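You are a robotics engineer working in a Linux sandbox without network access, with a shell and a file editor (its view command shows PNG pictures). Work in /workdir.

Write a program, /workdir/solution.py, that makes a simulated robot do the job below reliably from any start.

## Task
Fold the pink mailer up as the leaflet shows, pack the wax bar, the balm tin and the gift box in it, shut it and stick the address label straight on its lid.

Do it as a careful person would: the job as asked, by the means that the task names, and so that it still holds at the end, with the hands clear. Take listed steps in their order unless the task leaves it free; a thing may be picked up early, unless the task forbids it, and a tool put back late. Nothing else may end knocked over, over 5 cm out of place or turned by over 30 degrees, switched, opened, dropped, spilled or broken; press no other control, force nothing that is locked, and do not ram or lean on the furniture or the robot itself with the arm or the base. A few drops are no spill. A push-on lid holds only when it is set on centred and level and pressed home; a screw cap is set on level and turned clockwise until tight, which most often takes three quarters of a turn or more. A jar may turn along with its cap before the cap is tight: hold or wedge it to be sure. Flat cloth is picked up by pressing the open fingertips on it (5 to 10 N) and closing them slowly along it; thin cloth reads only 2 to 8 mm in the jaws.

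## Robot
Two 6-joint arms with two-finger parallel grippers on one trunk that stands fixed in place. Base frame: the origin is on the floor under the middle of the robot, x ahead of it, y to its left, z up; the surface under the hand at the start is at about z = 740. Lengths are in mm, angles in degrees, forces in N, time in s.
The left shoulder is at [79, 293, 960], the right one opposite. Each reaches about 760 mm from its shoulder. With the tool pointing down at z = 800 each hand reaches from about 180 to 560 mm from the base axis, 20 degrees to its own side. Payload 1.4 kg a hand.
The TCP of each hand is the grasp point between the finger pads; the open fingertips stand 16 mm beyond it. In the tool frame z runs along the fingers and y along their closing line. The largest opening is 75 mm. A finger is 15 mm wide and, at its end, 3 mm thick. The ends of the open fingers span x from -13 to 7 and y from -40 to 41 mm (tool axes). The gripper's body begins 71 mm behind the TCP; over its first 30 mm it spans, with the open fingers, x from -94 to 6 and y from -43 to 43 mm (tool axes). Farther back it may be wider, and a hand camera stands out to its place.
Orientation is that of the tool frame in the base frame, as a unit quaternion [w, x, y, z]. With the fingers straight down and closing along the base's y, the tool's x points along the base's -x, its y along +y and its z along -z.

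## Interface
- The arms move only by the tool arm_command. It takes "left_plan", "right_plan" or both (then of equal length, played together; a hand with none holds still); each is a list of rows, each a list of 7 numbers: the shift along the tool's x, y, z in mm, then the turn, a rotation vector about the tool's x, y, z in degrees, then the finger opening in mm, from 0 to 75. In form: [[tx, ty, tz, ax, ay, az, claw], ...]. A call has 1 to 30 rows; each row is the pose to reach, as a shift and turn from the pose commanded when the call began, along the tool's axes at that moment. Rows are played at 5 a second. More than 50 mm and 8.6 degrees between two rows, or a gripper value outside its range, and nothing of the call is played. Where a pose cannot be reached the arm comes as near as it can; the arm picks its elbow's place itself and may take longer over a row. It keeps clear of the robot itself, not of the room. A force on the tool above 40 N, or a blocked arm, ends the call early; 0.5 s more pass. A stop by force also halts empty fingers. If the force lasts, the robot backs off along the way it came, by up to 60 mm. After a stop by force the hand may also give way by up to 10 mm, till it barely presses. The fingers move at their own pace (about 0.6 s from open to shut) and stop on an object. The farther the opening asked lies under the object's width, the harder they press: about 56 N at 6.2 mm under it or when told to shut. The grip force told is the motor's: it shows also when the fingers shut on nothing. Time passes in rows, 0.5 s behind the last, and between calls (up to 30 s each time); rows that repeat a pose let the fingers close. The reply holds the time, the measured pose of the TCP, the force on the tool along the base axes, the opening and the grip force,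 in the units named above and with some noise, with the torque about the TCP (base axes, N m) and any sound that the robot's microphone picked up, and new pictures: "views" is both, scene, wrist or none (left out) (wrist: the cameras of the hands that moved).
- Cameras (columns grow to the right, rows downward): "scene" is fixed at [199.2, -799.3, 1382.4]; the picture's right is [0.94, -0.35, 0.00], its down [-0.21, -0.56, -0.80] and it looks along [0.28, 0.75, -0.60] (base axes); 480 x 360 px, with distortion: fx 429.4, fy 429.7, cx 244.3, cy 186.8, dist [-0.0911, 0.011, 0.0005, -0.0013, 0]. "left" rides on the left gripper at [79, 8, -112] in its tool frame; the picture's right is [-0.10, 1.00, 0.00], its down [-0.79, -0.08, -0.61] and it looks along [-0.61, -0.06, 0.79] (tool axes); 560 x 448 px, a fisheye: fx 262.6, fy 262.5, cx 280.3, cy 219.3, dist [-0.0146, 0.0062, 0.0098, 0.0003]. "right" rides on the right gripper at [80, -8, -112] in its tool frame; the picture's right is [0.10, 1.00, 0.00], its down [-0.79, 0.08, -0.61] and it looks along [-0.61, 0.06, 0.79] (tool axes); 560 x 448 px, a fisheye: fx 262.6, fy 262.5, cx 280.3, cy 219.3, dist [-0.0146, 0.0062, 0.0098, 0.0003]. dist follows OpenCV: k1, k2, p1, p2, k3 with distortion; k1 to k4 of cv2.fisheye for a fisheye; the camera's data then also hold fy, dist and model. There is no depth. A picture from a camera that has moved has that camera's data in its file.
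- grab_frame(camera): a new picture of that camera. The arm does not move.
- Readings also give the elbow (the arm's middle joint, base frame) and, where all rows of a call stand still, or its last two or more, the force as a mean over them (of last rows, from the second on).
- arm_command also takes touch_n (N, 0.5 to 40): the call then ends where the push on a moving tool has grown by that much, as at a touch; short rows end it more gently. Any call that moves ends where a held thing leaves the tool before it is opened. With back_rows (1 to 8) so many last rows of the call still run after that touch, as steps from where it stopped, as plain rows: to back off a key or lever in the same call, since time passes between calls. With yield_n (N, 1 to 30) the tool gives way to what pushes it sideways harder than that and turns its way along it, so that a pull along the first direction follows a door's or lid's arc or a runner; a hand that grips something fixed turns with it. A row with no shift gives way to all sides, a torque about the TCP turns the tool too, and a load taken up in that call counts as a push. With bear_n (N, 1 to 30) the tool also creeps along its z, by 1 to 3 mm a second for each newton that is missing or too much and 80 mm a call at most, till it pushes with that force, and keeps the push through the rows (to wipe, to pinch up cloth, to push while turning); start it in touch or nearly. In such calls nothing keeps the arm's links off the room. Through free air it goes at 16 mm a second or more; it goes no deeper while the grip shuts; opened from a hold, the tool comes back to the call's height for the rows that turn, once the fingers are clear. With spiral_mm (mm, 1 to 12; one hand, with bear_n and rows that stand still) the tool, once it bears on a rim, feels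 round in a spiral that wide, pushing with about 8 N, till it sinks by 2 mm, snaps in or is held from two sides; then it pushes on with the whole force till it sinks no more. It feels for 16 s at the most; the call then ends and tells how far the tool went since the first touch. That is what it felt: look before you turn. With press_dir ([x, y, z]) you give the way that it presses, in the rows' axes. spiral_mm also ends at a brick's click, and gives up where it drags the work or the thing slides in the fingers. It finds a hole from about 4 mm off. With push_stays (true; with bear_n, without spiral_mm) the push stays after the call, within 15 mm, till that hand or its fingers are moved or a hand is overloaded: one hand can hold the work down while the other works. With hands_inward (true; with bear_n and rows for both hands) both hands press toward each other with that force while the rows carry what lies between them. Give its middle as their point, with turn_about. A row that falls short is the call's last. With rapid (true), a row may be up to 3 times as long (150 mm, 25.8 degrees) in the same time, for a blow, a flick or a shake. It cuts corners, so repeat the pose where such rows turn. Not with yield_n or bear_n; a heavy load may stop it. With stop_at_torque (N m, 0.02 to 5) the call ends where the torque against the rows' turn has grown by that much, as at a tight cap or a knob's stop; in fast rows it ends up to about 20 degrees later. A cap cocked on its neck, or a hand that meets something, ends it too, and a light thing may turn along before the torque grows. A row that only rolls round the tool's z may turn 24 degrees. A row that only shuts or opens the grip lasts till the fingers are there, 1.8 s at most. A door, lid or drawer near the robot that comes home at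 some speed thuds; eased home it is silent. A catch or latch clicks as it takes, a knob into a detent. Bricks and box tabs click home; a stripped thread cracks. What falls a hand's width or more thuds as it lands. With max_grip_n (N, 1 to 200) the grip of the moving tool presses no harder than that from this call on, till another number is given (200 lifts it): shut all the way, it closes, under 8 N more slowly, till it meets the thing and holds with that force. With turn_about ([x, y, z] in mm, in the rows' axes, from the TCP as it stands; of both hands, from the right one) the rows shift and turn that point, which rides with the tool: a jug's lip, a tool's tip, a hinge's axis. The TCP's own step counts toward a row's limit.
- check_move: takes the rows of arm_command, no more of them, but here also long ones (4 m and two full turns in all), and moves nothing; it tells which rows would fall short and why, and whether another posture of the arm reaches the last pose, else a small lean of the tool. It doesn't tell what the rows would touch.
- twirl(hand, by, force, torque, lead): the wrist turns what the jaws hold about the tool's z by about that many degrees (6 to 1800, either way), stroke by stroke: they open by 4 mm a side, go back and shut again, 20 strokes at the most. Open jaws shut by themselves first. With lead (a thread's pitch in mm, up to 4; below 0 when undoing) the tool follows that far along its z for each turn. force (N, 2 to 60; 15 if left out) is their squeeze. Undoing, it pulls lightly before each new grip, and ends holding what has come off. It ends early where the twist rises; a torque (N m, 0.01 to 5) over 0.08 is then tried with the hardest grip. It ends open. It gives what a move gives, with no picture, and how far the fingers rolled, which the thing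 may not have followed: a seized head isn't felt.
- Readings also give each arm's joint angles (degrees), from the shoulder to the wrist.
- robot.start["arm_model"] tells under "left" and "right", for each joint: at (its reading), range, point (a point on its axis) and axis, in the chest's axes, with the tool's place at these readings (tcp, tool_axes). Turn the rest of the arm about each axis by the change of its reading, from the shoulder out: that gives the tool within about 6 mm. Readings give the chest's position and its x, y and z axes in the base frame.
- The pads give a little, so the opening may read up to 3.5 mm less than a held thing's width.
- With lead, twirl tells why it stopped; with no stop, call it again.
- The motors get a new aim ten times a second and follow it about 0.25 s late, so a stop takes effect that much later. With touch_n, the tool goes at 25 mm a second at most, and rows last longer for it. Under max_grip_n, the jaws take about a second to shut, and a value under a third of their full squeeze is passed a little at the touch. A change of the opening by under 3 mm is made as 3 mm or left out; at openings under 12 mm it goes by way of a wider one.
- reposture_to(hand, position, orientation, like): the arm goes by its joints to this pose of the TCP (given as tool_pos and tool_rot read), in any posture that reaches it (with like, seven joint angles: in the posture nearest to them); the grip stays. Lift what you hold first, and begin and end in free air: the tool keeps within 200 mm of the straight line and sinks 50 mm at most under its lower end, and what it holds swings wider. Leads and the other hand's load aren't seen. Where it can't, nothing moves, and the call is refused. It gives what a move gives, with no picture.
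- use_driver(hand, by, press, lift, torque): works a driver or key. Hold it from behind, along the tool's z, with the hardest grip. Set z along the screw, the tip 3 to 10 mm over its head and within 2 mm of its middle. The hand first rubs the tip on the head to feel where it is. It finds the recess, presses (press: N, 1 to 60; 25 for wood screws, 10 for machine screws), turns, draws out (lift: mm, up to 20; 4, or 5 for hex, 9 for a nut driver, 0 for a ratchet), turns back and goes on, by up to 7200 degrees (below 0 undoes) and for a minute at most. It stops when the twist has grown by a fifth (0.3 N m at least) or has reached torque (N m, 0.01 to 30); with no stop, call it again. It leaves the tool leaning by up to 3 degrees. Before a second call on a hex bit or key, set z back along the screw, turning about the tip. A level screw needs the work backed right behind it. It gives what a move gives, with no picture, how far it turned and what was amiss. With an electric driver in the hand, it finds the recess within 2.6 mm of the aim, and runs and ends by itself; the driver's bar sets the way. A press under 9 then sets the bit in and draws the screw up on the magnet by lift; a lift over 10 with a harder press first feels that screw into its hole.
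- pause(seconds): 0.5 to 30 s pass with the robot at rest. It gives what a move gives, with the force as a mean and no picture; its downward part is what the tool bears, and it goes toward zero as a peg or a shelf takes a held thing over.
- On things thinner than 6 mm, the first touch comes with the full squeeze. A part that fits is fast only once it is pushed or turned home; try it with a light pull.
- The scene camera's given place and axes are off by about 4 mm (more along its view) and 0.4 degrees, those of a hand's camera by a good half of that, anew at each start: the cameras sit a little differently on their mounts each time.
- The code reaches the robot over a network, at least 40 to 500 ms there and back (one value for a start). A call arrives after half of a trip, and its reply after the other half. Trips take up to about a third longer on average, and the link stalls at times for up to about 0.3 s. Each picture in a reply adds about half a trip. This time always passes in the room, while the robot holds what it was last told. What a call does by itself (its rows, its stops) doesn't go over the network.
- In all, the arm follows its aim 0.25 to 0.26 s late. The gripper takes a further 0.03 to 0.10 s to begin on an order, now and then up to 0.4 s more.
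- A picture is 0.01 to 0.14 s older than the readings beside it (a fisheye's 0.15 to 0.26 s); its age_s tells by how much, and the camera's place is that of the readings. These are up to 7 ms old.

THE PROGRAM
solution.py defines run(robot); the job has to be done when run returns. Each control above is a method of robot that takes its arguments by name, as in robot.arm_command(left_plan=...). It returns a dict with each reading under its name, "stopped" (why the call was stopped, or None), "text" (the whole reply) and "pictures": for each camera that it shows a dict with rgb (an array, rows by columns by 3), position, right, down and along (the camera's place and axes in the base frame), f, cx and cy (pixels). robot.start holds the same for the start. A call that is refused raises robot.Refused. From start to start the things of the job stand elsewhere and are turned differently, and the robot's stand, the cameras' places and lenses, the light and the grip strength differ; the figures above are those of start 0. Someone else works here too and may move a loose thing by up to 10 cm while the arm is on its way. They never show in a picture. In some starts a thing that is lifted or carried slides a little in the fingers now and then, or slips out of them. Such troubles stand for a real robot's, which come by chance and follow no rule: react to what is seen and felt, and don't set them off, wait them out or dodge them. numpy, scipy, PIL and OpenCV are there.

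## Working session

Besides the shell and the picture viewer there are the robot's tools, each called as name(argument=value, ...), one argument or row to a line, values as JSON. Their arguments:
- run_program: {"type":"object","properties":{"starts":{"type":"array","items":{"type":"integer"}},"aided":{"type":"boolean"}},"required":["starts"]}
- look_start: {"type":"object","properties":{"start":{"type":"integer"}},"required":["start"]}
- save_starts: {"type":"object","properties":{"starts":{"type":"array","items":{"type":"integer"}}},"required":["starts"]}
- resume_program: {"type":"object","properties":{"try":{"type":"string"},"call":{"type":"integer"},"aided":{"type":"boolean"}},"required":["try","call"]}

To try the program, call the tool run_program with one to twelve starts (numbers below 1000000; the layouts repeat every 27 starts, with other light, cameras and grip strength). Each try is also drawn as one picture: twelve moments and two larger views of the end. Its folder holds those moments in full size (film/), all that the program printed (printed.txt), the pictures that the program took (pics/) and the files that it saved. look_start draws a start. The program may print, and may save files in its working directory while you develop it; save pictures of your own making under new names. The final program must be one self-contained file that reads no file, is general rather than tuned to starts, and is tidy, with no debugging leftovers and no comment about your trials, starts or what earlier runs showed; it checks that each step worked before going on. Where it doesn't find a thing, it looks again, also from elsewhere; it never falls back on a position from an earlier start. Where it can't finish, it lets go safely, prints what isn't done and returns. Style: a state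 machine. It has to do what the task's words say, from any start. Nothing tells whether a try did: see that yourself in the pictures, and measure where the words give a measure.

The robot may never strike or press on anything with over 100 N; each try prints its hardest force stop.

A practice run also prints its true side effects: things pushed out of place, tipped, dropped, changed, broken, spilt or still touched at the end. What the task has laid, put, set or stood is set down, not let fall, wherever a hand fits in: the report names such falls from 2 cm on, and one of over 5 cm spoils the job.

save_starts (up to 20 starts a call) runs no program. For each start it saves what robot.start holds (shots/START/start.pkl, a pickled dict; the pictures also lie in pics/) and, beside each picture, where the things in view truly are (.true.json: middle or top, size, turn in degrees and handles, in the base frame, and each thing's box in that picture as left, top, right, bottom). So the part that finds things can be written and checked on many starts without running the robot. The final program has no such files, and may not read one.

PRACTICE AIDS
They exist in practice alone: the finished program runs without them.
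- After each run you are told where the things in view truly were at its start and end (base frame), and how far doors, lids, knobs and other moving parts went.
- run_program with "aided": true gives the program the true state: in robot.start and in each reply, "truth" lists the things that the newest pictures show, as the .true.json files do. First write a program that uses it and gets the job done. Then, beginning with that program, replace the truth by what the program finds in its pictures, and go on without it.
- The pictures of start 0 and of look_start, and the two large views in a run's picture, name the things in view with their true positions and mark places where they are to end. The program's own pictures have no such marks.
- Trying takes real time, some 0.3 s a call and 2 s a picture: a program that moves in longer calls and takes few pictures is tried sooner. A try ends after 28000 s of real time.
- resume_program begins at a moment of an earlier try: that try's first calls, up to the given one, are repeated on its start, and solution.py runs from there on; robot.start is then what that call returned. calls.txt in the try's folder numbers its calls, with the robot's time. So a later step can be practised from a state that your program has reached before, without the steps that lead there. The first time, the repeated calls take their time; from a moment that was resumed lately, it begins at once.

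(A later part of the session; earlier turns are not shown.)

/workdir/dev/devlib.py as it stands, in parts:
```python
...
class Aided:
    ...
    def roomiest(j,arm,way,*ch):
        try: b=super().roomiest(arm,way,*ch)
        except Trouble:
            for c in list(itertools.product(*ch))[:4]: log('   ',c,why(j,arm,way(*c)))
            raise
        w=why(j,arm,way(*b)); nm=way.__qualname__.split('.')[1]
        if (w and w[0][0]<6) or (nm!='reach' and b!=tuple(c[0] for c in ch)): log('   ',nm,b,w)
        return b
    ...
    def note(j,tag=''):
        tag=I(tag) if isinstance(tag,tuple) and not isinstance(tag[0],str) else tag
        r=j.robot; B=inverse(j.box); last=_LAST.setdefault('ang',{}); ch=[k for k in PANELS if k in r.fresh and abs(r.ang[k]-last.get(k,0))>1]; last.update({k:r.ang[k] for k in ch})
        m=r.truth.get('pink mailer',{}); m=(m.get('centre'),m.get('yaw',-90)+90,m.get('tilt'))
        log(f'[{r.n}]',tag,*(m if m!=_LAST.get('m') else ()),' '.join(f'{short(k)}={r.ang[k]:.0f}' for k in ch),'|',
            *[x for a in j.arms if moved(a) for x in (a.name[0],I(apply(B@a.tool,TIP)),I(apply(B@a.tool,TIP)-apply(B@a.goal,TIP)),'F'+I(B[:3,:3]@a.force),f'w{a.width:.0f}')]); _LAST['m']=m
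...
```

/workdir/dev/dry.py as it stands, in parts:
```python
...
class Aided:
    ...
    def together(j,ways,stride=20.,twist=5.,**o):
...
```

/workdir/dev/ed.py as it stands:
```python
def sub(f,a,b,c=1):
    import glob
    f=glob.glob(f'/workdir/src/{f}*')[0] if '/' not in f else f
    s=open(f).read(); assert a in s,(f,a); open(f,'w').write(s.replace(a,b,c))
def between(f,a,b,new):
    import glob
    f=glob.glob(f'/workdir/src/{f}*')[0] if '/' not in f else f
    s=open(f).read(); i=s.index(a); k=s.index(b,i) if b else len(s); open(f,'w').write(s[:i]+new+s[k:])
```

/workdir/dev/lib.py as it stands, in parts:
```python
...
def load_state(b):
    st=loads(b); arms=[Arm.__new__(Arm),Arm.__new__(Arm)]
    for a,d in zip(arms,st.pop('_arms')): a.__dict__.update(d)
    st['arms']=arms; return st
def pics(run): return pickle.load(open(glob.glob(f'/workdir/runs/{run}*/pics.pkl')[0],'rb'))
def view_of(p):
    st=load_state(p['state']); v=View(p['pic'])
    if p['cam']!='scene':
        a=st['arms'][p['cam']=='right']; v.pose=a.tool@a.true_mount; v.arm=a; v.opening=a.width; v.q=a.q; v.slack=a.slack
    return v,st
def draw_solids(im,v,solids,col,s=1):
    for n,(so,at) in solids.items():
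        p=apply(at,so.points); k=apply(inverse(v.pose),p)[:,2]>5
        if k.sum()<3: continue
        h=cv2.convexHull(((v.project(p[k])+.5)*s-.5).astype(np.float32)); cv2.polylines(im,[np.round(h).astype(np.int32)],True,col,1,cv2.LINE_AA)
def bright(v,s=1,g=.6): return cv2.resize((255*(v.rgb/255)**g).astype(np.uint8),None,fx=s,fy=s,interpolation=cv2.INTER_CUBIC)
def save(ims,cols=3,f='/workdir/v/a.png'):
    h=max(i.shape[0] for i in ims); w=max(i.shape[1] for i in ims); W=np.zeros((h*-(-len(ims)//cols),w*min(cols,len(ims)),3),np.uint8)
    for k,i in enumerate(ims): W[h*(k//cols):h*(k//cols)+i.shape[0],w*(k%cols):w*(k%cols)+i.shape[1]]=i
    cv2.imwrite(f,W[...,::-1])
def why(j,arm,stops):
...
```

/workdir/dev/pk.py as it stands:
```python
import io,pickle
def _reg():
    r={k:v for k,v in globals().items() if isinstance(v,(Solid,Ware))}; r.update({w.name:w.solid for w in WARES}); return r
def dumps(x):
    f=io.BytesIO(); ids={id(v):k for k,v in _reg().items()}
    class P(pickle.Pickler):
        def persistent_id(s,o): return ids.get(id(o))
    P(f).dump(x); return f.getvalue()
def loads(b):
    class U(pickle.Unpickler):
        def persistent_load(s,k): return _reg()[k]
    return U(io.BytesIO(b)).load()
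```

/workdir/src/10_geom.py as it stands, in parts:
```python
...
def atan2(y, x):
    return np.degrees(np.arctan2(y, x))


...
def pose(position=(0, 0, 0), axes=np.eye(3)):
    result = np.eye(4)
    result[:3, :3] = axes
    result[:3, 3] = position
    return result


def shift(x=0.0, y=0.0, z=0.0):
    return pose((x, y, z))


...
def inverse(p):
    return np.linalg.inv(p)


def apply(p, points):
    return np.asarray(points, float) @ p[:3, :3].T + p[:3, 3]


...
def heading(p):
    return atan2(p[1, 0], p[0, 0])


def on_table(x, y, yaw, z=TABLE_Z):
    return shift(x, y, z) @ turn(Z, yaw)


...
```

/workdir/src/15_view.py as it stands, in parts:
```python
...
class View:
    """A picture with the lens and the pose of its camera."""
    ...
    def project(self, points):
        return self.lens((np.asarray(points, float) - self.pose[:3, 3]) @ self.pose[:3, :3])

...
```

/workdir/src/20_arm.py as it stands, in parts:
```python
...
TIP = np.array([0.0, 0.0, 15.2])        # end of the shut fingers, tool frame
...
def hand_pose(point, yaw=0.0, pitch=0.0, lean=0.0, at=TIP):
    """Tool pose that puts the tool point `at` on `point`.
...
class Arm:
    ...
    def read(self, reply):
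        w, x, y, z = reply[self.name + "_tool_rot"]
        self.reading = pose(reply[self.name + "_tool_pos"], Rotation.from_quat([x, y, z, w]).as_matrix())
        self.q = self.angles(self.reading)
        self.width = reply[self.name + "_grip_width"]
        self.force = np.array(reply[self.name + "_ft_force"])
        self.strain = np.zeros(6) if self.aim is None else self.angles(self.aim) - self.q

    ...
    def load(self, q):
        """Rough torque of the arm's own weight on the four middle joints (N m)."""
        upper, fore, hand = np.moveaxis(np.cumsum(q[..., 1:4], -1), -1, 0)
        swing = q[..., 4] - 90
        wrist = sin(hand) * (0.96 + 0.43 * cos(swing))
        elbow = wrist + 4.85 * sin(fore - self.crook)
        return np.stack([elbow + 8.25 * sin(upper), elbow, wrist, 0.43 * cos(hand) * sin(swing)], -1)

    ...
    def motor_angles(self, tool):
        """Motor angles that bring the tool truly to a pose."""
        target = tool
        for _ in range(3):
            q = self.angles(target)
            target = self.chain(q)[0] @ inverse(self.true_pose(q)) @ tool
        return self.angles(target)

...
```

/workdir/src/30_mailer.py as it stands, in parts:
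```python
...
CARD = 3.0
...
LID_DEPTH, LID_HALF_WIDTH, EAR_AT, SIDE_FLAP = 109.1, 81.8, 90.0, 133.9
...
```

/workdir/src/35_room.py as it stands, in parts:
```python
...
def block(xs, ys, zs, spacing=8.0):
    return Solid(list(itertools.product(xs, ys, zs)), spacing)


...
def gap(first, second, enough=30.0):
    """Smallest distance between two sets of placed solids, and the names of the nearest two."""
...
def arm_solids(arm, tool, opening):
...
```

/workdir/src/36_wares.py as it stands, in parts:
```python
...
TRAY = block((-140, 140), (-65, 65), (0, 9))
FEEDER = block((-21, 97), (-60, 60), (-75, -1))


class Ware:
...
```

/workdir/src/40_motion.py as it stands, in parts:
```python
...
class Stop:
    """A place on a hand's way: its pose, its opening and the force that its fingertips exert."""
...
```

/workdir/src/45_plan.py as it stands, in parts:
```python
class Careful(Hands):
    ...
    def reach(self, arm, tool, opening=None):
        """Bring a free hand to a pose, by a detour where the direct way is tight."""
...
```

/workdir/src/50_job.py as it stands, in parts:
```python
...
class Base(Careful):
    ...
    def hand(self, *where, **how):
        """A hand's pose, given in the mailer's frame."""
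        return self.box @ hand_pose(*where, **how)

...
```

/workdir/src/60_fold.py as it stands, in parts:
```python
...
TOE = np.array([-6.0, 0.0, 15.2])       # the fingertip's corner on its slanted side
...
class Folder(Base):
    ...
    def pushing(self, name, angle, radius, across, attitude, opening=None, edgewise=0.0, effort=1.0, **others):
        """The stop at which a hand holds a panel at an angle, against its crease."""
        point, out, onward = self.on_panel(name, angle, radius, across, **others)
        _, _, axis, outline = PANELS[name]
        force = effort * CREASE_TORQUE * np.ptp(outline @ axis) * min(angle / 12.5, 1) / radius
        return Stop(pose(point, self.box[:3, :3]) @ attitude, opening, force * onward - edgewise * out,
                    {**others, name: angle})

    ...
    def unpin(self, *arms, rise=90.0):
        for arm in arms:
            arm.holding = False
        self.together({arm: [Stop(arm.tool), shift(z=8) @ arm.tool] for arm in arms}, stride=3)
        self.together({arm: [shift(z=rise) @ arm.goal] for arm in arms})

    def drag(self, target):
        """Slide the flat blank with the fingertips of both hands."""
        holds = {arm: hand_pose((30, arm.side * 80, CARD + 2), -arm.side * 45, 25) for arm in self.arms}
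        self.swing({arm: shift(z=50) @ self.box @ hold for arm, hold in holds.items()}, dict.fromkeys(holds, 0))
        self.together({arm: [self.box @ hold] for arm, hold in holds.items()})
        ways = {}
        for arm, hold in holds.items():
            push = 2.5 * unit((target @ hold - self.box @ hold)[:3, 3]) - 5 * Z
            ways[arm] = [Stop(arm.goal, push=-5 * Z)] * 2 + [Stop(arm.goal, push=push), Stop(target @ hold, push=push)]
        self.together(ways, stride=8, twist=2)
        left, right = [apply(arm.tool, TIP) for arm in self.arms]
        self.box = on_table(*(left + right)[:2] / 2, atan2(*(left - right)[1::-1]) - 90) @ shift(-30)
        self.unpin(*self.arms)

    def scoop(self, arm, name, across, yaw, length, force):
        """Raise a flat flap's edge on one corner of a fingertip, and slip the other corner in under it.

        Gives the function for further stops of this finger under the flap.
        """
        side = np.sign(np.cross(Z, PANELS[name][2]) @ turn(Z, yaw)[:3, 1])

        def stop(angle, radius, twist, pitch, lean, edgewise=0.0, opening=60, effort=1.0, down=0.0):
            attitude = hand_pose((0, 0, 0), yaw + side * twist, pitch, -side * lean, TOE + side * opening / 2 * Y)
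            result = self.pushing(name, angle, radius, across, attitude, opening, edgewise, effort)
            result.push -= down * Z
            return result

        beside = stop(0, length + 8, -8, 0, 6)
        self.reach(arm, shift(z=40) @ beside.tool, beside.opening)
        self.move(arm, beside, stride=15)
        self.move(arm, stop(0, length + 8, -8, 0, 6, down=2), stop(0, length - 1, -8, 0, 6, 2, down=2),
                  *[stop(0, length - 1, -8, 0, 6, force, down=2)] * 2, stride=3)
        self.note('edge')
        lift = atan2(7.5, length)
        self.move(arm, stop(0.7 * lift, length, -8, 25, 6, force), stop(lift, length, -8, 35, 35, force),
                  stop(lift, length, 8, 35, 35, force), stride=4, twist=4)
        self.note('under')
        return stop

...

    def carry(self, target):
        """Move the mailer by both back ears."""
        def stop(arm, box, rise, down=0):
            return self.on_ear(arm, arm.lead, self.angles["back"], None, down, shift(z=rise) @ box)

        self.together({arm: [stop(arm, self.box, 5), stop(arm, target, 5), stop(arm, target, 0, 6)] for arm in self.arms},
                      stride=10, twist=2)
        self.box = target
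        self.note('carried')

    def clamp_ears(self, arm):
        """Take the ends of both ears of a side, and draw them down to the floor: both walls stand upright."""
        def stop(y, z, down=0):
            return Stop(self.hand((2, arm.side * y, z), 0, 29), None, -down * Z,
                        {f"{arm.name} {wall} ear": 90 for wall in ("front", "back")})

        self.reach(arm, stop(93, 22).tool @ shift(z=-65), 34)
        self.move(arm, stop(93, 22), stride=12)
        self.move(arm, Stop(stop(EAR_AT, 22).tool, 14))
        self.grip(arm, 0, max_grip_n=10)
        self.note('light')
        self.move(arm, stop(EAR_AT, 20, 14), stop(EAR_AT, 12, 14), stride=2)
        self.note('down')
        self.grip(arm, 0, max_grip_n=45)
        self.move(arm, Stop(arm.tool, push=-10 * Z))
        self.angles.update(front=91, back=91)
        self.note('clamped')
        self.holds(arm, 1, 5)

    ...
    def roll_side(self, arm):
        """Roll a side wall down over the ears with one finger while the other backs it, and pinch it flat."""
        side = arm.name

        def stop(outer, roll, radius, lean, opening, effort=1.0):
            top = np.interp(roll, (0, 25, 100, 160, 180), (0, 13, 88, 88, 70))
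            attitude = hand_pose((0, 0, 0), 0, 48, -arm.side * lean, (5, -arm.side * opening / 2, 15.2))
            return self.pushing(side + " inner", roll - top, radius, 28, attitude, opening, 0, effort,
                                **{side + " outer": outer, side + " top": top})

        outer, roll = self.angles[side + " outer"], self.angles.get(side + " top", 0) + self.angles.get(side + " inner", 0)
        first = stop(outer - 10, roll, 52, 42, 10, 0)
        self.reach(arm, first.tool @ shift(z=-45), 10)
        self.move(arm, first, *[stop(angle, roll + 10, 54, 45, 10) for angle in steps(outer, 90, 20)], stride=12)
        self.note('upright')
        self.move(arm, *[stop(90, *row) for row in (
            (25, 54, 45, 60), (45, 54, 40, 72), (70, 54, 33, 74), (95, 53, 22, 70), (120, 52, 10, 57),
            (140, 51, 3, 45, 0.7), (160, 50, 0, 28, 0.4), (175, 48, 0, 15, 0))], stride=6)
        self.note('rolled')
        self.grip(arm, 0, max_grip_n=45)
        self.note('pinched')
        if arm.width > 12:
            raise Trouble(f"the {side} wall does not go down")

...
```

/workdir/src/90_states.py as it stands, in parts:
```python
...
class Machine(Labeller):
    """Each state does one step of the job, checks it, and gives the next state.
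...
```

```bash
cd /workdir; for s in 0 8; do grep -v "^  File\|^Trace\|^    [a-z]*[=(. ]" runs/053_start$s/log.txt | tail -n +5 | cut -c1-200; done; tail -n +6 runs/053_start5/log.txt | cut -c1-200
```

```text
[38] seen  [353.5 -96.9] 17.09 
== mark finding_the_other_things 38 t 65.5
== mark placing_the_blank 42 t 74.6
[46] seen  [353.3 -97.1] 17.1 
[55] seen  [399.6 -90.6] 7.43 
[64] seen  [415.1 -87.1] 3.93 
[73] seen  [417.7 -86.4] 3.26 
    try: experiment(j)
<run_path>.Trouble: the blank does not come along

== mark end 73 t 141.7
real 135.4 cpu 7.7 pics 28
[38] seen  [376.9  26.3] 24.19 
== mark finding_the_other_things 38 t 67.7
== mark placing_the_blank 42 t 77.2
[46] seen  [376.8  26.2] 24.23 
[55] seen  [395.6 -32.3] 14.65 
[64] seen  [397.1 -33.7] 10.53 
[73] seen  [397.9 -34. ] 9.79 
    try: experiment(j)
<run_path>.Trouble: the blank does not come along

== mark end 73 t 148.6
real 142.93 cpu 7.56 pics 28
== mark finding_the_other_things 38 t 75.2
== mark placing_the_blank 42 t 84.8
[46] seen  [ 424.9 -120.9] -18.2 
[55] seen  [419.5 -97.6] -4.42 
[64] seen  [420.6 -98.2] -3.78 
== mark raising_the_front_wall 64 t 135.2
  (derived right outer 0.44
[69] seen  [420.5 -98. ] -3.71 
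[72] edge [422.0, -99.0, 741.0] -4.0 0  | l (42,57,5) (-3,-3,-3) F(3,-1,24) w56 r (-92,-56,4) (-1,-1,1) F(-7,-1,-1) w60
[73] under [424.0, -100.0, 742.0] -3.0 0 front=6 | r (-94,-51,22) (1,-5,0) F(-7,0,-2) w60
[74] over [427.0, -101.0, 741.0] -1.0 0 front=139 LFE=-7 RFE=-7 | l (44,57,5) (-2,-3,-3) F(0,0,24) w56 r (-4,-48,40) (5,1,8) F(-5,-2,8) w22
[76] insisted front=141 LFE=-13 RFE=-13 | r (-3,-48,39) (6,1,7) F(-5,-2,8) w22
[78] front up front=81 LFE=-0 RFE=-0 | r (-64,-49,90) (-1,0,-1) F(0,0,-1) w21
[81] seen  [ 425.6 -100.5] -0.75 front=81
== mark folding_the_right_ears 81 t 176.9
[85] swept front=71 RFE=144 | r (-34,-50,35) (-7,4,-1) F(1,-1,2) w24
[86] insisted  |
[88] right front ear RFE=84 | r (-40,-92,83) (-1,-1,-1) F(0,0,-2) w40
[91] seen  [ 425.6 -100.5] -0.75 front=71 RFE=84
[94] edge  | r (71,-112,3) (-1,0,0) F(-2,-6,1) w60
[95] under RBE=9 | r (78,-115,22) (-3,0,0) F(0,-6,1) w60
[96] over RBE=144 | r (79,-51,28) (2,4,0) F(-1,-2,1) w20
[96] insisted  |
[98] right back ear RBE=73 | r (60,-100,75) (-1,1,0) F(2,1,-1) w30
[101] seen  [ 425.6 -100.5] -0.75 front=71 RFE=84
== mark lifting_the_back_wall 101 t 235.8
    take_ear (0,) []
[104] gripped RBE=90 | r (85,-89,26) (-3,1,-4) F(-1,0,3) w2
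[107] heaved [422.0, -102.0, 741.0] -2.0 0 back=24 | l (42,56,105) (1,-2,3) F(0,0,-1) w56 r (66,-91,36) (-7,-1,-5) F(3,0,6) w2
[110] seen  [ 420.4 -101.5] -1.34 front=71 back=24 RFE=84 RBE=90
== mark folding_the_left_ears 110 t 256.8
[112] swept [421.0, -103.0, 741.0] -1.0 0 front=69 LFE=141 | l (-37,46,41) (-3,-8,1) F(0,2,1) w24
[113] insisted  |
[115] left front ear LFE=82 | l (-45,92,89) (1,-1,0) F(0,0,-2) w40
[118] seen  [ 419.6 -102.3] -0.78 front=69 back=24 LFE=82 RFE=84 RBE=90 RO=1
[120] swept [421.0, -106.0, 741.0] -1.0 0 LBE=132 RBE=91 | l (68,52,35) (3,-1,-2) F(-3,4,1) w24 r (71,-92,36) (-8,-3,-4) F(3,1,4) w2
[121] insisted [421.0, -106.0, 741.0] -2.0 0  |
[123] left back ear LBE=77 | l (46,99,88) (-1,-1,0) F(3,-1,0) w39
[126] seen  [ 419.4 -105.2] -1.21 front=69 back=23 LFE=82 RFE=84 RBE=91 RO=1
== mark raising_the_left_side 126 t 307.3
[127] heaved [412.0, -107.0, 741.0] -2.0 0 back=44 RBE=90 | l (-26,154,176) (0,1,1) F(1,-1,0) w74 r (50,-92,40) (-8,-2,-4) F(0,0,8) w2
[129] seen  [ 411.1 -106.6] -2.24 front=69 back=44 LFE=82 RFE=84 RBE=90
[132] edge [412.0, -109.0, 741.0] -2.0 0  | l (-11,197,3) (-1,0,0) F(-2,4,0) w59
[133] under [410.0, -113.0, 741.0] -1.0 0 LO=3 LT=1 LI=1 RBE=92 | l (-8,195,20) (-7,-5,-2) F(0,3,-1) w59 r (60,-92,40) (-8,-5,-4) F(2,-1,5) w2
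[134] half up [407.0, -115.0, 743.0] 1.0 1 LO=48 LT=7 LI=6 RBE=94 RO=1 | l (-3,133,104) (2,-1,5) F(-1,2,-1) w50
[135] side up [406.0, -115.0, 743.0] 1.0 1 LFE=89 LO=89 LT=6 LI=5 | l (-6,64,119) (-1,0,0) F(-2,2,2) w60
[136] left outer [407.0, -115.0, 741.0] 1.0 0 LT=1 LI=1 | l (-6,208,115) (0,0,-2) F(1,0,-1) w60
  (derived left outer 41.82
[139] seen  [ 405.3 -114.5] 1.21 front=70 back=44 LT=1 LI=1 RFE=84 RBE=92 RO=1
== mark changing_hands 139 t 339.4
    take_ear (35,) []
[142] gripped [407.0, -114.0, 741.0] 1.0 0 LBE=89 LO=42 RBE=92 | l (61,89,42) (1,-1,-2) F(-3,2,2) w2
[143] carried [416.0, -78.0, 741.0] 1.0 0 back=41 LBE=88 RBE=90 | l (50,88,42) (-10,-2,-2) F(2,-1,13) w2 r (53,-89,40) (-7,1,-4) F(-1,-1,10) w2
[149] seen  [414.4 -77.5] 1.09 front=69 back=41 LFE=82 LBE=88 LO=42 LT=1 LI=1 RFE=84
== mark raising_the_right_side 149 t 360.4
[152] edge [416.0, -78.0, 742.0] 1.0 0 LFE=82 | r (-11,-204,4) (-1,-6,0) F(0,-5,5) w60
[153] under [415.0, -77.0, 742.0] 0.0 0  | r (-7,-202,22) (-6,-2,0) F(-3,-6,3) w60
[154] half up [408.0, -71.0, 750.0] -4.0 5 LBE=96 RBE=73 RO=38 RT=5 RI=4 | r (-6,-134,101) (0,0,1) F(1,-2,-1) w50
[155] side up [407.0, -70.0, 750.0] -5.0 5 RFE=89 RBE=88 RO=88 RT=4 RI=2 | r (-6,-63,119) (0,1,1) F(2,-2,-1) w61
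[156] right outer [414.0, -75.0, 741.0] -1.0 0 LBE=89 RT=1 | l (62,90,42) (-10,0,-2) F(-1,0,8) w2 r (-6,-209,116) (-1,-1,-1) F(-1,3,1) w61
  (derived right outer 40.84
[159] seen  [412.8 -74. ] -0.16 front=70 back=41 LFE=82 LBE=89 LO=41 LT=1 LI=1 RT=1 RI=1
== mark standing_the_walls_upright 159 t 389.9
[160] heaved [410.0, -73.0, 741.0] 0.0 0 back=87 | l (25,89,31) (-4,-1,-3) F(-3,1,11) w2 r (-23,-153,173) (-3,0,-2) F(2,-1,-1) w75
[162] seen  [408.2 -72.5] 0.51 front=69 back=87 LFE=82 LBE=89 LO=41 LT=1 LI=1
[164] pushed [411.0, -74.0, 741.0] 1.0 0 front=91 LFE=86 LO=40 RFE=84 RO=20 | r (-58,-49,50) (2,1,2) F(-2,-1,0) w0
[165] front front=82 LFE=82 | r (-85,-51,74) (-1,-1,-2) F(-1,0,-1) w0
[171] light [412.0, -74.0, 741.0] 1.0 0 RFE=90 RBE=89 RO=30 | r (3,-90,22) (1,0,0) F(-1,0,2) w2
[172] down [412.0, -73.0, 741.0] 0.0 0 front=88 back=88 LFE=83 LO=37 | r (2,-89,11) (0,1,-1) F(0,-1,15) w3
[174] clamped  | r (2,-90,10) (0,-1,0) F(0,-1,9) w2
[180] seen  [410.3 -72.4] 0.32 front=89 back=88 LI=1 RFE=90 RBE=90 RO=30 RT=1 RI=1
== mark rolling_the_left_wall 180 t 433.2
[184] upright LO=90 LT=7 LI=6 | l (30,87,126) (-1,-1,0) F(-2,3,1) w10
[185] rolled [412.0, -74.0, 742.0] 0.0 0 LFE=88 LBE=88 LO=72 LT=14 LI=60 | l (34,88,48) (2,-1,24) F(-2,2,12) w54
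[186] pinched  |
Traceback (most recent call last):
  File "solution.py", line 1849, in run
    try: experiment(j)
  File "solution.py", line 1945, in experiment
    nxt=getattr(j,name)(); j.state=name=nxt and nxt.__name__; mark(j,str(name))
  File "solution.py", line 1691, in rolling_the_left_wall
    self.roll_side(self.left)
  File "solution.py", line 1270, in roll_side
    raise Trouble(f"the {side} wall does not go down")
<run_path>.Trouble: the left wall does not go down

== mark end 186 t 454.1
real 728.27 cpu 13.99 pics 52
```

```bash
cd /workdir && sed -n '/mark raising_the_left_side/,$p' runs/053_start17/log.txt | grep -v "^  File\|^Trace" | cut -c1-190; grep -A3 "mark placing" runs/053_start17/log.txt; grep -h -A4 "upright" runs/040*/log.txt | cut -c1-190 | head -6
```

```text
== mark raising_the_left_side 118 t 293.3
[119] heaved [383.0, 31.0, 741.0] 4.0 0 back=34 RBE=90 | l (-25,153,173) (-1,0,-2) F(1,-1,0) w75 r (64,-90,43) (-2,0,-1) F(1,1,6) w2
[121] seen  [388.6  33.6] 4.41 front=70 back=34 LFE=81 RFE=83 RBE=90
[124] edge  | l (-10,198,3) (0,0,0) F(-1,3,1) w60
[125] under [381.0, 25.0, 741.0] 6.0 0 LO=1 RBE=91 | l (-7,197,21) (-6,-3,-1) F(0,4,1) w60 r (68,-92,43) (-2,-3,0) F(1,0,6) w2
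[126] half up [375.0, 19.0, 752.0] 10.0 6 front=69 LO=34 LT=5 LI=4 RBE=99 RO=6 | l (-5,134,101) (1,-1,2) F(0,2,-1) w51
[127] side up [375.0, 19.0, 750.0] 10.0 5 LFE=88 LBE=86 LO=86 LT=4 LI=2 RBE=98 RO=5 | l (-7,63,119) (-1,-1,0) F(-2,2,1) w59
[128] left outer [380.0, 23.0, 741.0] 6.0 0 front=70 LT=1 RBE=92 RO=1 | l (-5,208,116) (1,0,-1) F(-1,-1,-1) w59
  (derived left outer 39.96
[131] seen  [385.   25.6] 6.49 front=70 back=34 LT=1 LI=1 RFE=83 RBE=92 RO=1
== mark changing_hands 131 t 326.7
[134] gripped [379.0, 23.0, 741.0] 6.0 0 LBE=90 LO=40 | l (66,89,42) (0,-1,-1) F(1,0,3) w2
[135] carried [396.0, 36.0, 741.0] 0.0 0 back=32 RBE=90 | l (58,89,42) (-8,-1,-1) F(-2,0,7) w2 r (62,-86,43) (-4,4,0) F(2,0,10) w2
[141] seen  [400.7  38.3] 0.53 front=70 back=32 LFE=81 LBE=89 LO=39 LT=1 LI=1 RFE=83
== mark raising_the_right_side 141 t 347.9
[144] edge  | r (-6,-187,12) (4,10,9) F(-4,-3,4) w60
[145] under  | r (-4,-184,30) (-3,16,8) F(0,-1,-1) w60
[146] half up LFE=81 | r (-7,-129,105) (-1,5,6) F(0,-1,-1) w50
[147] side up RBE=74 | r (-6,-58,123) (0,5,5) F(-1,-1,0) w60
[148] right outer  | r (-6,-208,116) (0,0,-1) F(0,1,-1) w60
[151] seen  [400.6  38.5] 0.44 front=70 back=32 LFE=81 LBE=89 LO=39 LT=1 LI=1 RFE=83
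== mark standing_the_walls_upright 151 t 377.8
[152] heaved [392.0, 36.0, 741.0] 2.0 0 back=87 LBE=89 LO=38 | l (27,89,34) (-2,-1,0) F(-3,2,11) w2 r (-25,-149,175) (0,2,0) F(0,0,-2) w75
[154] seen  [397.4  39. ] 1.93 front=70 back=87 LFE=81 LBE=89 LO=38 LT=1 LI=1
[156] pushed [396.0, 35.0, 741.0] 3.0 0 front=90 LFE=85 LBE=87 | r (-56,-48,51) (4,2,3) F(-4,-1,0) w0
[157] front front=83 LFE=81 | r (-84,-50,76) (0,0,0) F(0,0,-1) w0
[163] light [395.0, 35.0, 741.0] 3.0 0 RFE=90 | r (0,-91,21) (-2,-1,-1) F(-1,-3,1) w2
[164] down [394.0, 35.0, 741.0] 2.0 0 front=92 LFE=88 LBE=89 LO=36 LI=1 | l (33,86,34) (-1,-2,0) F(-2,1,8) w2 r (1,-90,12) (-1,0,0) F(0,-1,17) w3
[166] clamped  | r (0,-90,11) (-1,0,-1) F(0,-1,7) w2
  (derived left outer 36.96
[172] seen  [399.  38.] 1.75 front=92 back=41 LT=1 LI=1 RFE=89 RBE=74
== mark rolling_the_left_wall 172 t 422.6
[174] upright [394.0, 35.0, 742.0] 2.0 0 back=41 LBE=90 LO=90 LT=7 LI=6 | l (30,87,126) (-1,-1,1) F(-1,2,0) w10
[175] rolled [395.0, 34.0, 741.0] 1.0 0 back=38 LFE=90 LT=65 LI=108 | l (38,85,31) (6,-4,7) F(1,-1,-2) w14
[176] pinched LI=114 | l (38,88,31) (6,-1,7) F(2,0,0) w9
[181] 12 LT=71 LI=104 | l (33,83,21) (1,-6,3) F(-2,2,23) w14
[184] 12 [395.0, 33.0, 741.0] 1.0 0  | r (-2,-90,11) (-2,-1,0) F(-1,0,9) w2
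[187] 16  | l (32,83,19) (0,-6,1) F(-1,2,24) w14
[190] 16 LI=102 |
[193] 20 [395.0, 32.0, 741.0] 1.0 0 LT=72 | l (31,83,16) (-1,-6,-2) F(1,2,25) w15
[196] 20 LT=70 LI=109 | l (30,84,15) (-2,-5,-3) F(2,0,27) w13
  ! 197 left hand out of reach, approached as far as the arm can: row 2 (row 2: the arm would meet the robot's body; short by 8.0 mm and 2.0 degrees)
    try: experiment(j)
    nxt=getattr(j,name)(); j.state=name=nxt and nxt.__name__; mark(j,str(name))
    self.press_tabs(self.left)
    self.press(arm, -force * Z)
    self.drive({}, pushes={arm: np.linspace(arm.push, force, 4)[1:]})
    raise (Slipped if slipped else Trouble)(f"the arm was stopped: {why}")
<run_path>.Trouble: the arm was stopped: out of reach

== mark end 198 t 468.2
real 770.69 cpu 14.38 pics 50
== mark placing_the_blank 42 t 85.2
[46] seen  [422.7  48.4] 13.85 
[55] seen  [394.1  42. ] 2.06 
== mark raising_the_front_wall 55 t 116.7
[182] upright [399.0, 3.0, 742.0] 2.0 0 front=91 back=87 LFE=90 LBE=90 LO=90 LT=91 LI=90 RBE=90 RO=90 RT=8 RI=6 | l (5,87,40) (1,-3,0) F(1,-1,5) w9 r (30,-87,127) (-2,2,1) F(-1,-2,1) w10
[183] 25 RFE=90 RT=14 RI=12 | r (29,-93,104) (-2,1,0) F(0,-1,2) w61
[184] 45 [399.0, 3.0, 741.0] 2.0 0 RT=32 RI=14 | r (28,-83,89) (-3,1,-3) F(-2,-2,2) w70
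[185] 70 RT=58 | r (27,-72,71) (-4,0,-4) F(-2,-1,3) w73
[186] 95 RT=88 RI=12 | r (26,-71,53) (-5,-2,-6) F(0,0,2) w70
```

```bash
cd /workdir && cat > dev/t20.py <<'E'
exec(open('/workdir/dev/lib.py').read())
for r in('053_start17','053_start5'):
    n,st,truth,ang=loads(open(f'/workdir/runs/{r}/state_raising_the_right_side.pkl','rb').read()); st=load_state(dumps(st))
    j=Machine.__new__(Machine); j.__dict__.update(st); j.left,j.right=j.arms
    for a in j.arms: print(a.drag,a.sag)
    a=j.right; t=j.pushing('right outer',0,SIDE_FLAP+8,0,hand_pose((0,0,0),8,0,6,TOE-30*Y),60).tool
    print(a.motor_angles(t),why(j,a,[Stop(t,60)]),gap(arm_solids(a,t,60),j.things), j.label[:3,3],heading(j.label))
E
python3 dev/t20.py; grep -E "^ *(14[1-6]) " runs/053_start17/calls.txt | cut -c1-200; ls runs/053_start17/film
```

```text
[1.1 1.2 0.9 1.  1.1 1.1] [ 0.1 -0.3 -0.1 -0.  -0.1 -0. ]
[0.9 1.  0.9 1.2 1.1 1. ] [-0.  -0.2 -0.1 -0.1 -0.1 -0.1]
[ 17.8  42.4 100.1  38.2  85.1   9.5] [] (np.float64(15.669602739757664), 'plate', 'feeder') [ 521.6 -240.7  815. ] -29.711930767066594
[0.9 1.  0.9 1.2 1.  1.1] [ 0.  -0.1 -0.2  0.  -0.1 -0. ]
[1.  1.  0.9 1.2 0.9 1.3] [-0.1 -0.1 -0.2  0.1 -0.2  0. ]
[ 0.5 43.1 98.8 39.8 85.  -6.3] [] (30.0, None, None) [ 473.6 -465.2  815. ] 15.296832807621913
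141 348.5 s grab_frame
142 352.6 s arm_command
143 354.3 s arm_command
144 356.5 s arm_command
145 361.7 s arm_command
146 366.6 s arm_command
00_0s.png
01_32s.png
02_53s.png
03_80s.png
04_102s.png
05_121s.png
06_157s.png
07_197s.png
08_258s.png
09_322s.png
10_384s.png
11_468s.png
```

```bash
cd /workdir && cat > dev/t21.py <<'E'
exec(open('/workdir/dev/lib.py').read())
P=pics('053_start17'); ims=[]
print([(i,p['n'],p['cam'][0]) for i,p in enumerate(P)][18:])
st=load_state(P[-1]['state'])
for i in (19,):
    v,_=view_of(P[i]); im=bright(v,2); draw_solids(im,v,st['things'],(0,255,0),2); ims.append(im[150:750,200:900])
v=View(pickle.load(open(glob.glob('/workdir/shots/17/start.pkl')[0],'rb'))['pictures']['scene']); c=v.project([540,-260,780]).astype(int); print(c)
ims.append(bright(v,4)[max(4*c[1]-300,0):4*c[1]+300,max(4*c[0]-300,0):4*c[0]+300])
save(ims,2)
E
python3 dev/t21.py
```

```text
[(18, 40, 'l'), (19, 42, 'r'), (20, 45, 'l'), (21, 46, 'r'), (22, 54, 'l'), (23, 55, 'r'), (24, 59, 'l'), (25, 60, 'r'), (26, 72, 'l'), (27, 73, 'r'), (28, 82, 'l'), (29, 83, 'r'), (30, 92, 'l'), (31, 93, 'r'), (32, 101, 'l'), (33, 102, 'r'), (34, 109, 'l'), (35, 110, 'r'), (36, 117, 'l'), (37, 118, 'r'), (38, 120, 'l'), (39, 121, 'r'), (40, 130, 'l'), (41, 131, 'r'), (42, 140, 'l'), (43, 141, 'r'), (44, 150, 'l'), (45, 151, 'r'), (46, 153, 'l'), (47, 154, 'r'), (48, 171, 'l'), (49, 172, 'r')]
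[265 174]
```

View /workdir/v/a.png

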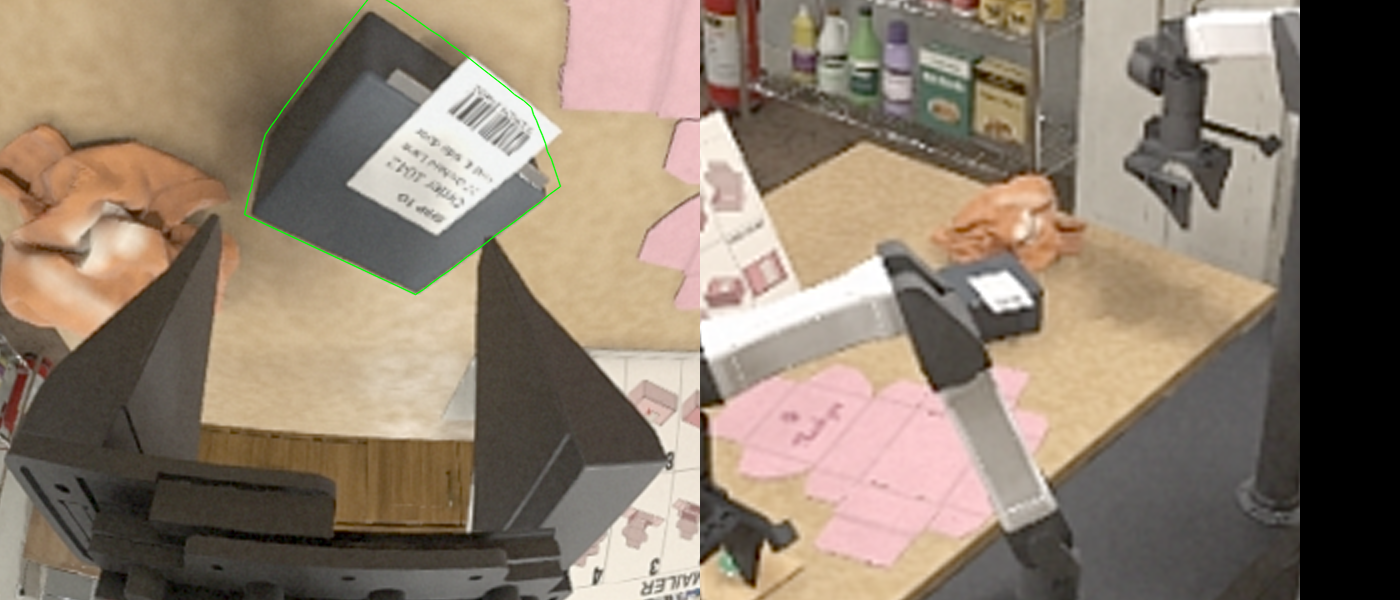

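```bash
cd /workdir && python3 - <<'E'
import sys; sys.path.insert(0,'/workdir/dev')
from ed import *
sub('36',"FEEDER = block((-21, 97), (-60, 60), (-75, -1))\n","FEEDER = block((-21, 97), (-60, 60), (-75, -1))\nLABEL = block((-45, 45), (-30, 30), (-4, 1))\n")
between('60',"    def drag(","    def scoop(",'''    def drag(self, target):
        """Slide the flat blank with the fingertips of both hands."""
        def hold(arm, box, y, lean):
            return box @ hand_pose((0, arm.side * y, CARD + 2), -arm.side * 15, 12, arm.side * lean)

        ways, holds = {}, {}
        for arm in self.arms:
            choice = self.roomiest(arm, lambda *choice: [Stop(hold(arm, box, *choice), 0) for box in (self.box, target)],
                                   (140, 120, 105), (0, 15))
            first, last, holds[arm] = [hold(arm, box, *choice) for box in (self.box, target, pose())]
            self.reach(arm, shift(z=40) @ first, 0)
            way = apply(last, TIP) - apply(first, TIP)
            push = 2.7 * way / max(np.linalg.norm(way), 4) - 5 * Z
            ways[arm] = [first, *[Stop(first, push=-5 * Z)] * 2, Stop(first, push=push), Stop(last, push=push)]
        self.together(ways, stride=8, twist=2)
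        left, right = [apply(arm.tool, TIP) for arm in self.arms]
        self.box = on_table(*left[:2], atan2(*(left - right)[1::-1]) - 90) @ shift(y=-apply(holds[self.left], TIP)[1])
        self.note('dragged')
        self.unpin(*self.arms)

''')
between('60',"    def carry(","    def clamp_ears(",'''    def carry(self, target):
        """Move the mailer by what both hands hold of it."""
        change, lift = target @ inverse(self.box), shift(z=5)
        self.together({arm: [lift @ arm.tool, lift @ change @ arm.tool, Stop(change @ arm.tool, push=arm.push)]
                       for arm in self.arms}, stride=10, twist=2)
        self.box = target
        self.note('carried')

''')
sub('60',"self.hand((2, arm.side * y, z), 0, 29)","self.hand((4.5, arm.side * y, z), 0, 29)")
sub('60',"(0, 25, 100, 160, 180), (0, 13, 88, 88, 70))","(0, 25, 100, 160, 180), (0, 13, 65, 80, 70))")
sub('60',"roll, 52, 42, 10, 0)","roll, 48, 42, 10, 0)")
sub('60',"roll + 10, 54, 45, 10)","roll + 10, 48, 45, 10)")
between('60',"            (25, 54, 45, 60)","        self.note('rolled')","""            (25, 48, 45, 60), (45, 48, 40, 72), (70, 47, 33, 74), (95, 46, 22, 66), (120, 46, 10, 53),
            (140, 47, 3, 43, 0.7), (160, 48, 0, 27, 0.4), (175, 48, 0, 15, 0))], stride=6)
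""")
E
cat > dev/t22.py <<'E'
exec(open('/workdir/dev/lib.py').read())
P=pics(sys.argv[1]); s=float(sys.argv[2]); ims=[]
for i in map(int,sys.argv[4:]):
    v,_=view_of(P[i]); ims.append(bright(v,s,1))
save(ims,int(sys.argv[3]))
E
python3 dev/t22.py 053_start5 0.9 3 30 31 41 44 45 50
```

```text
(no output)
```

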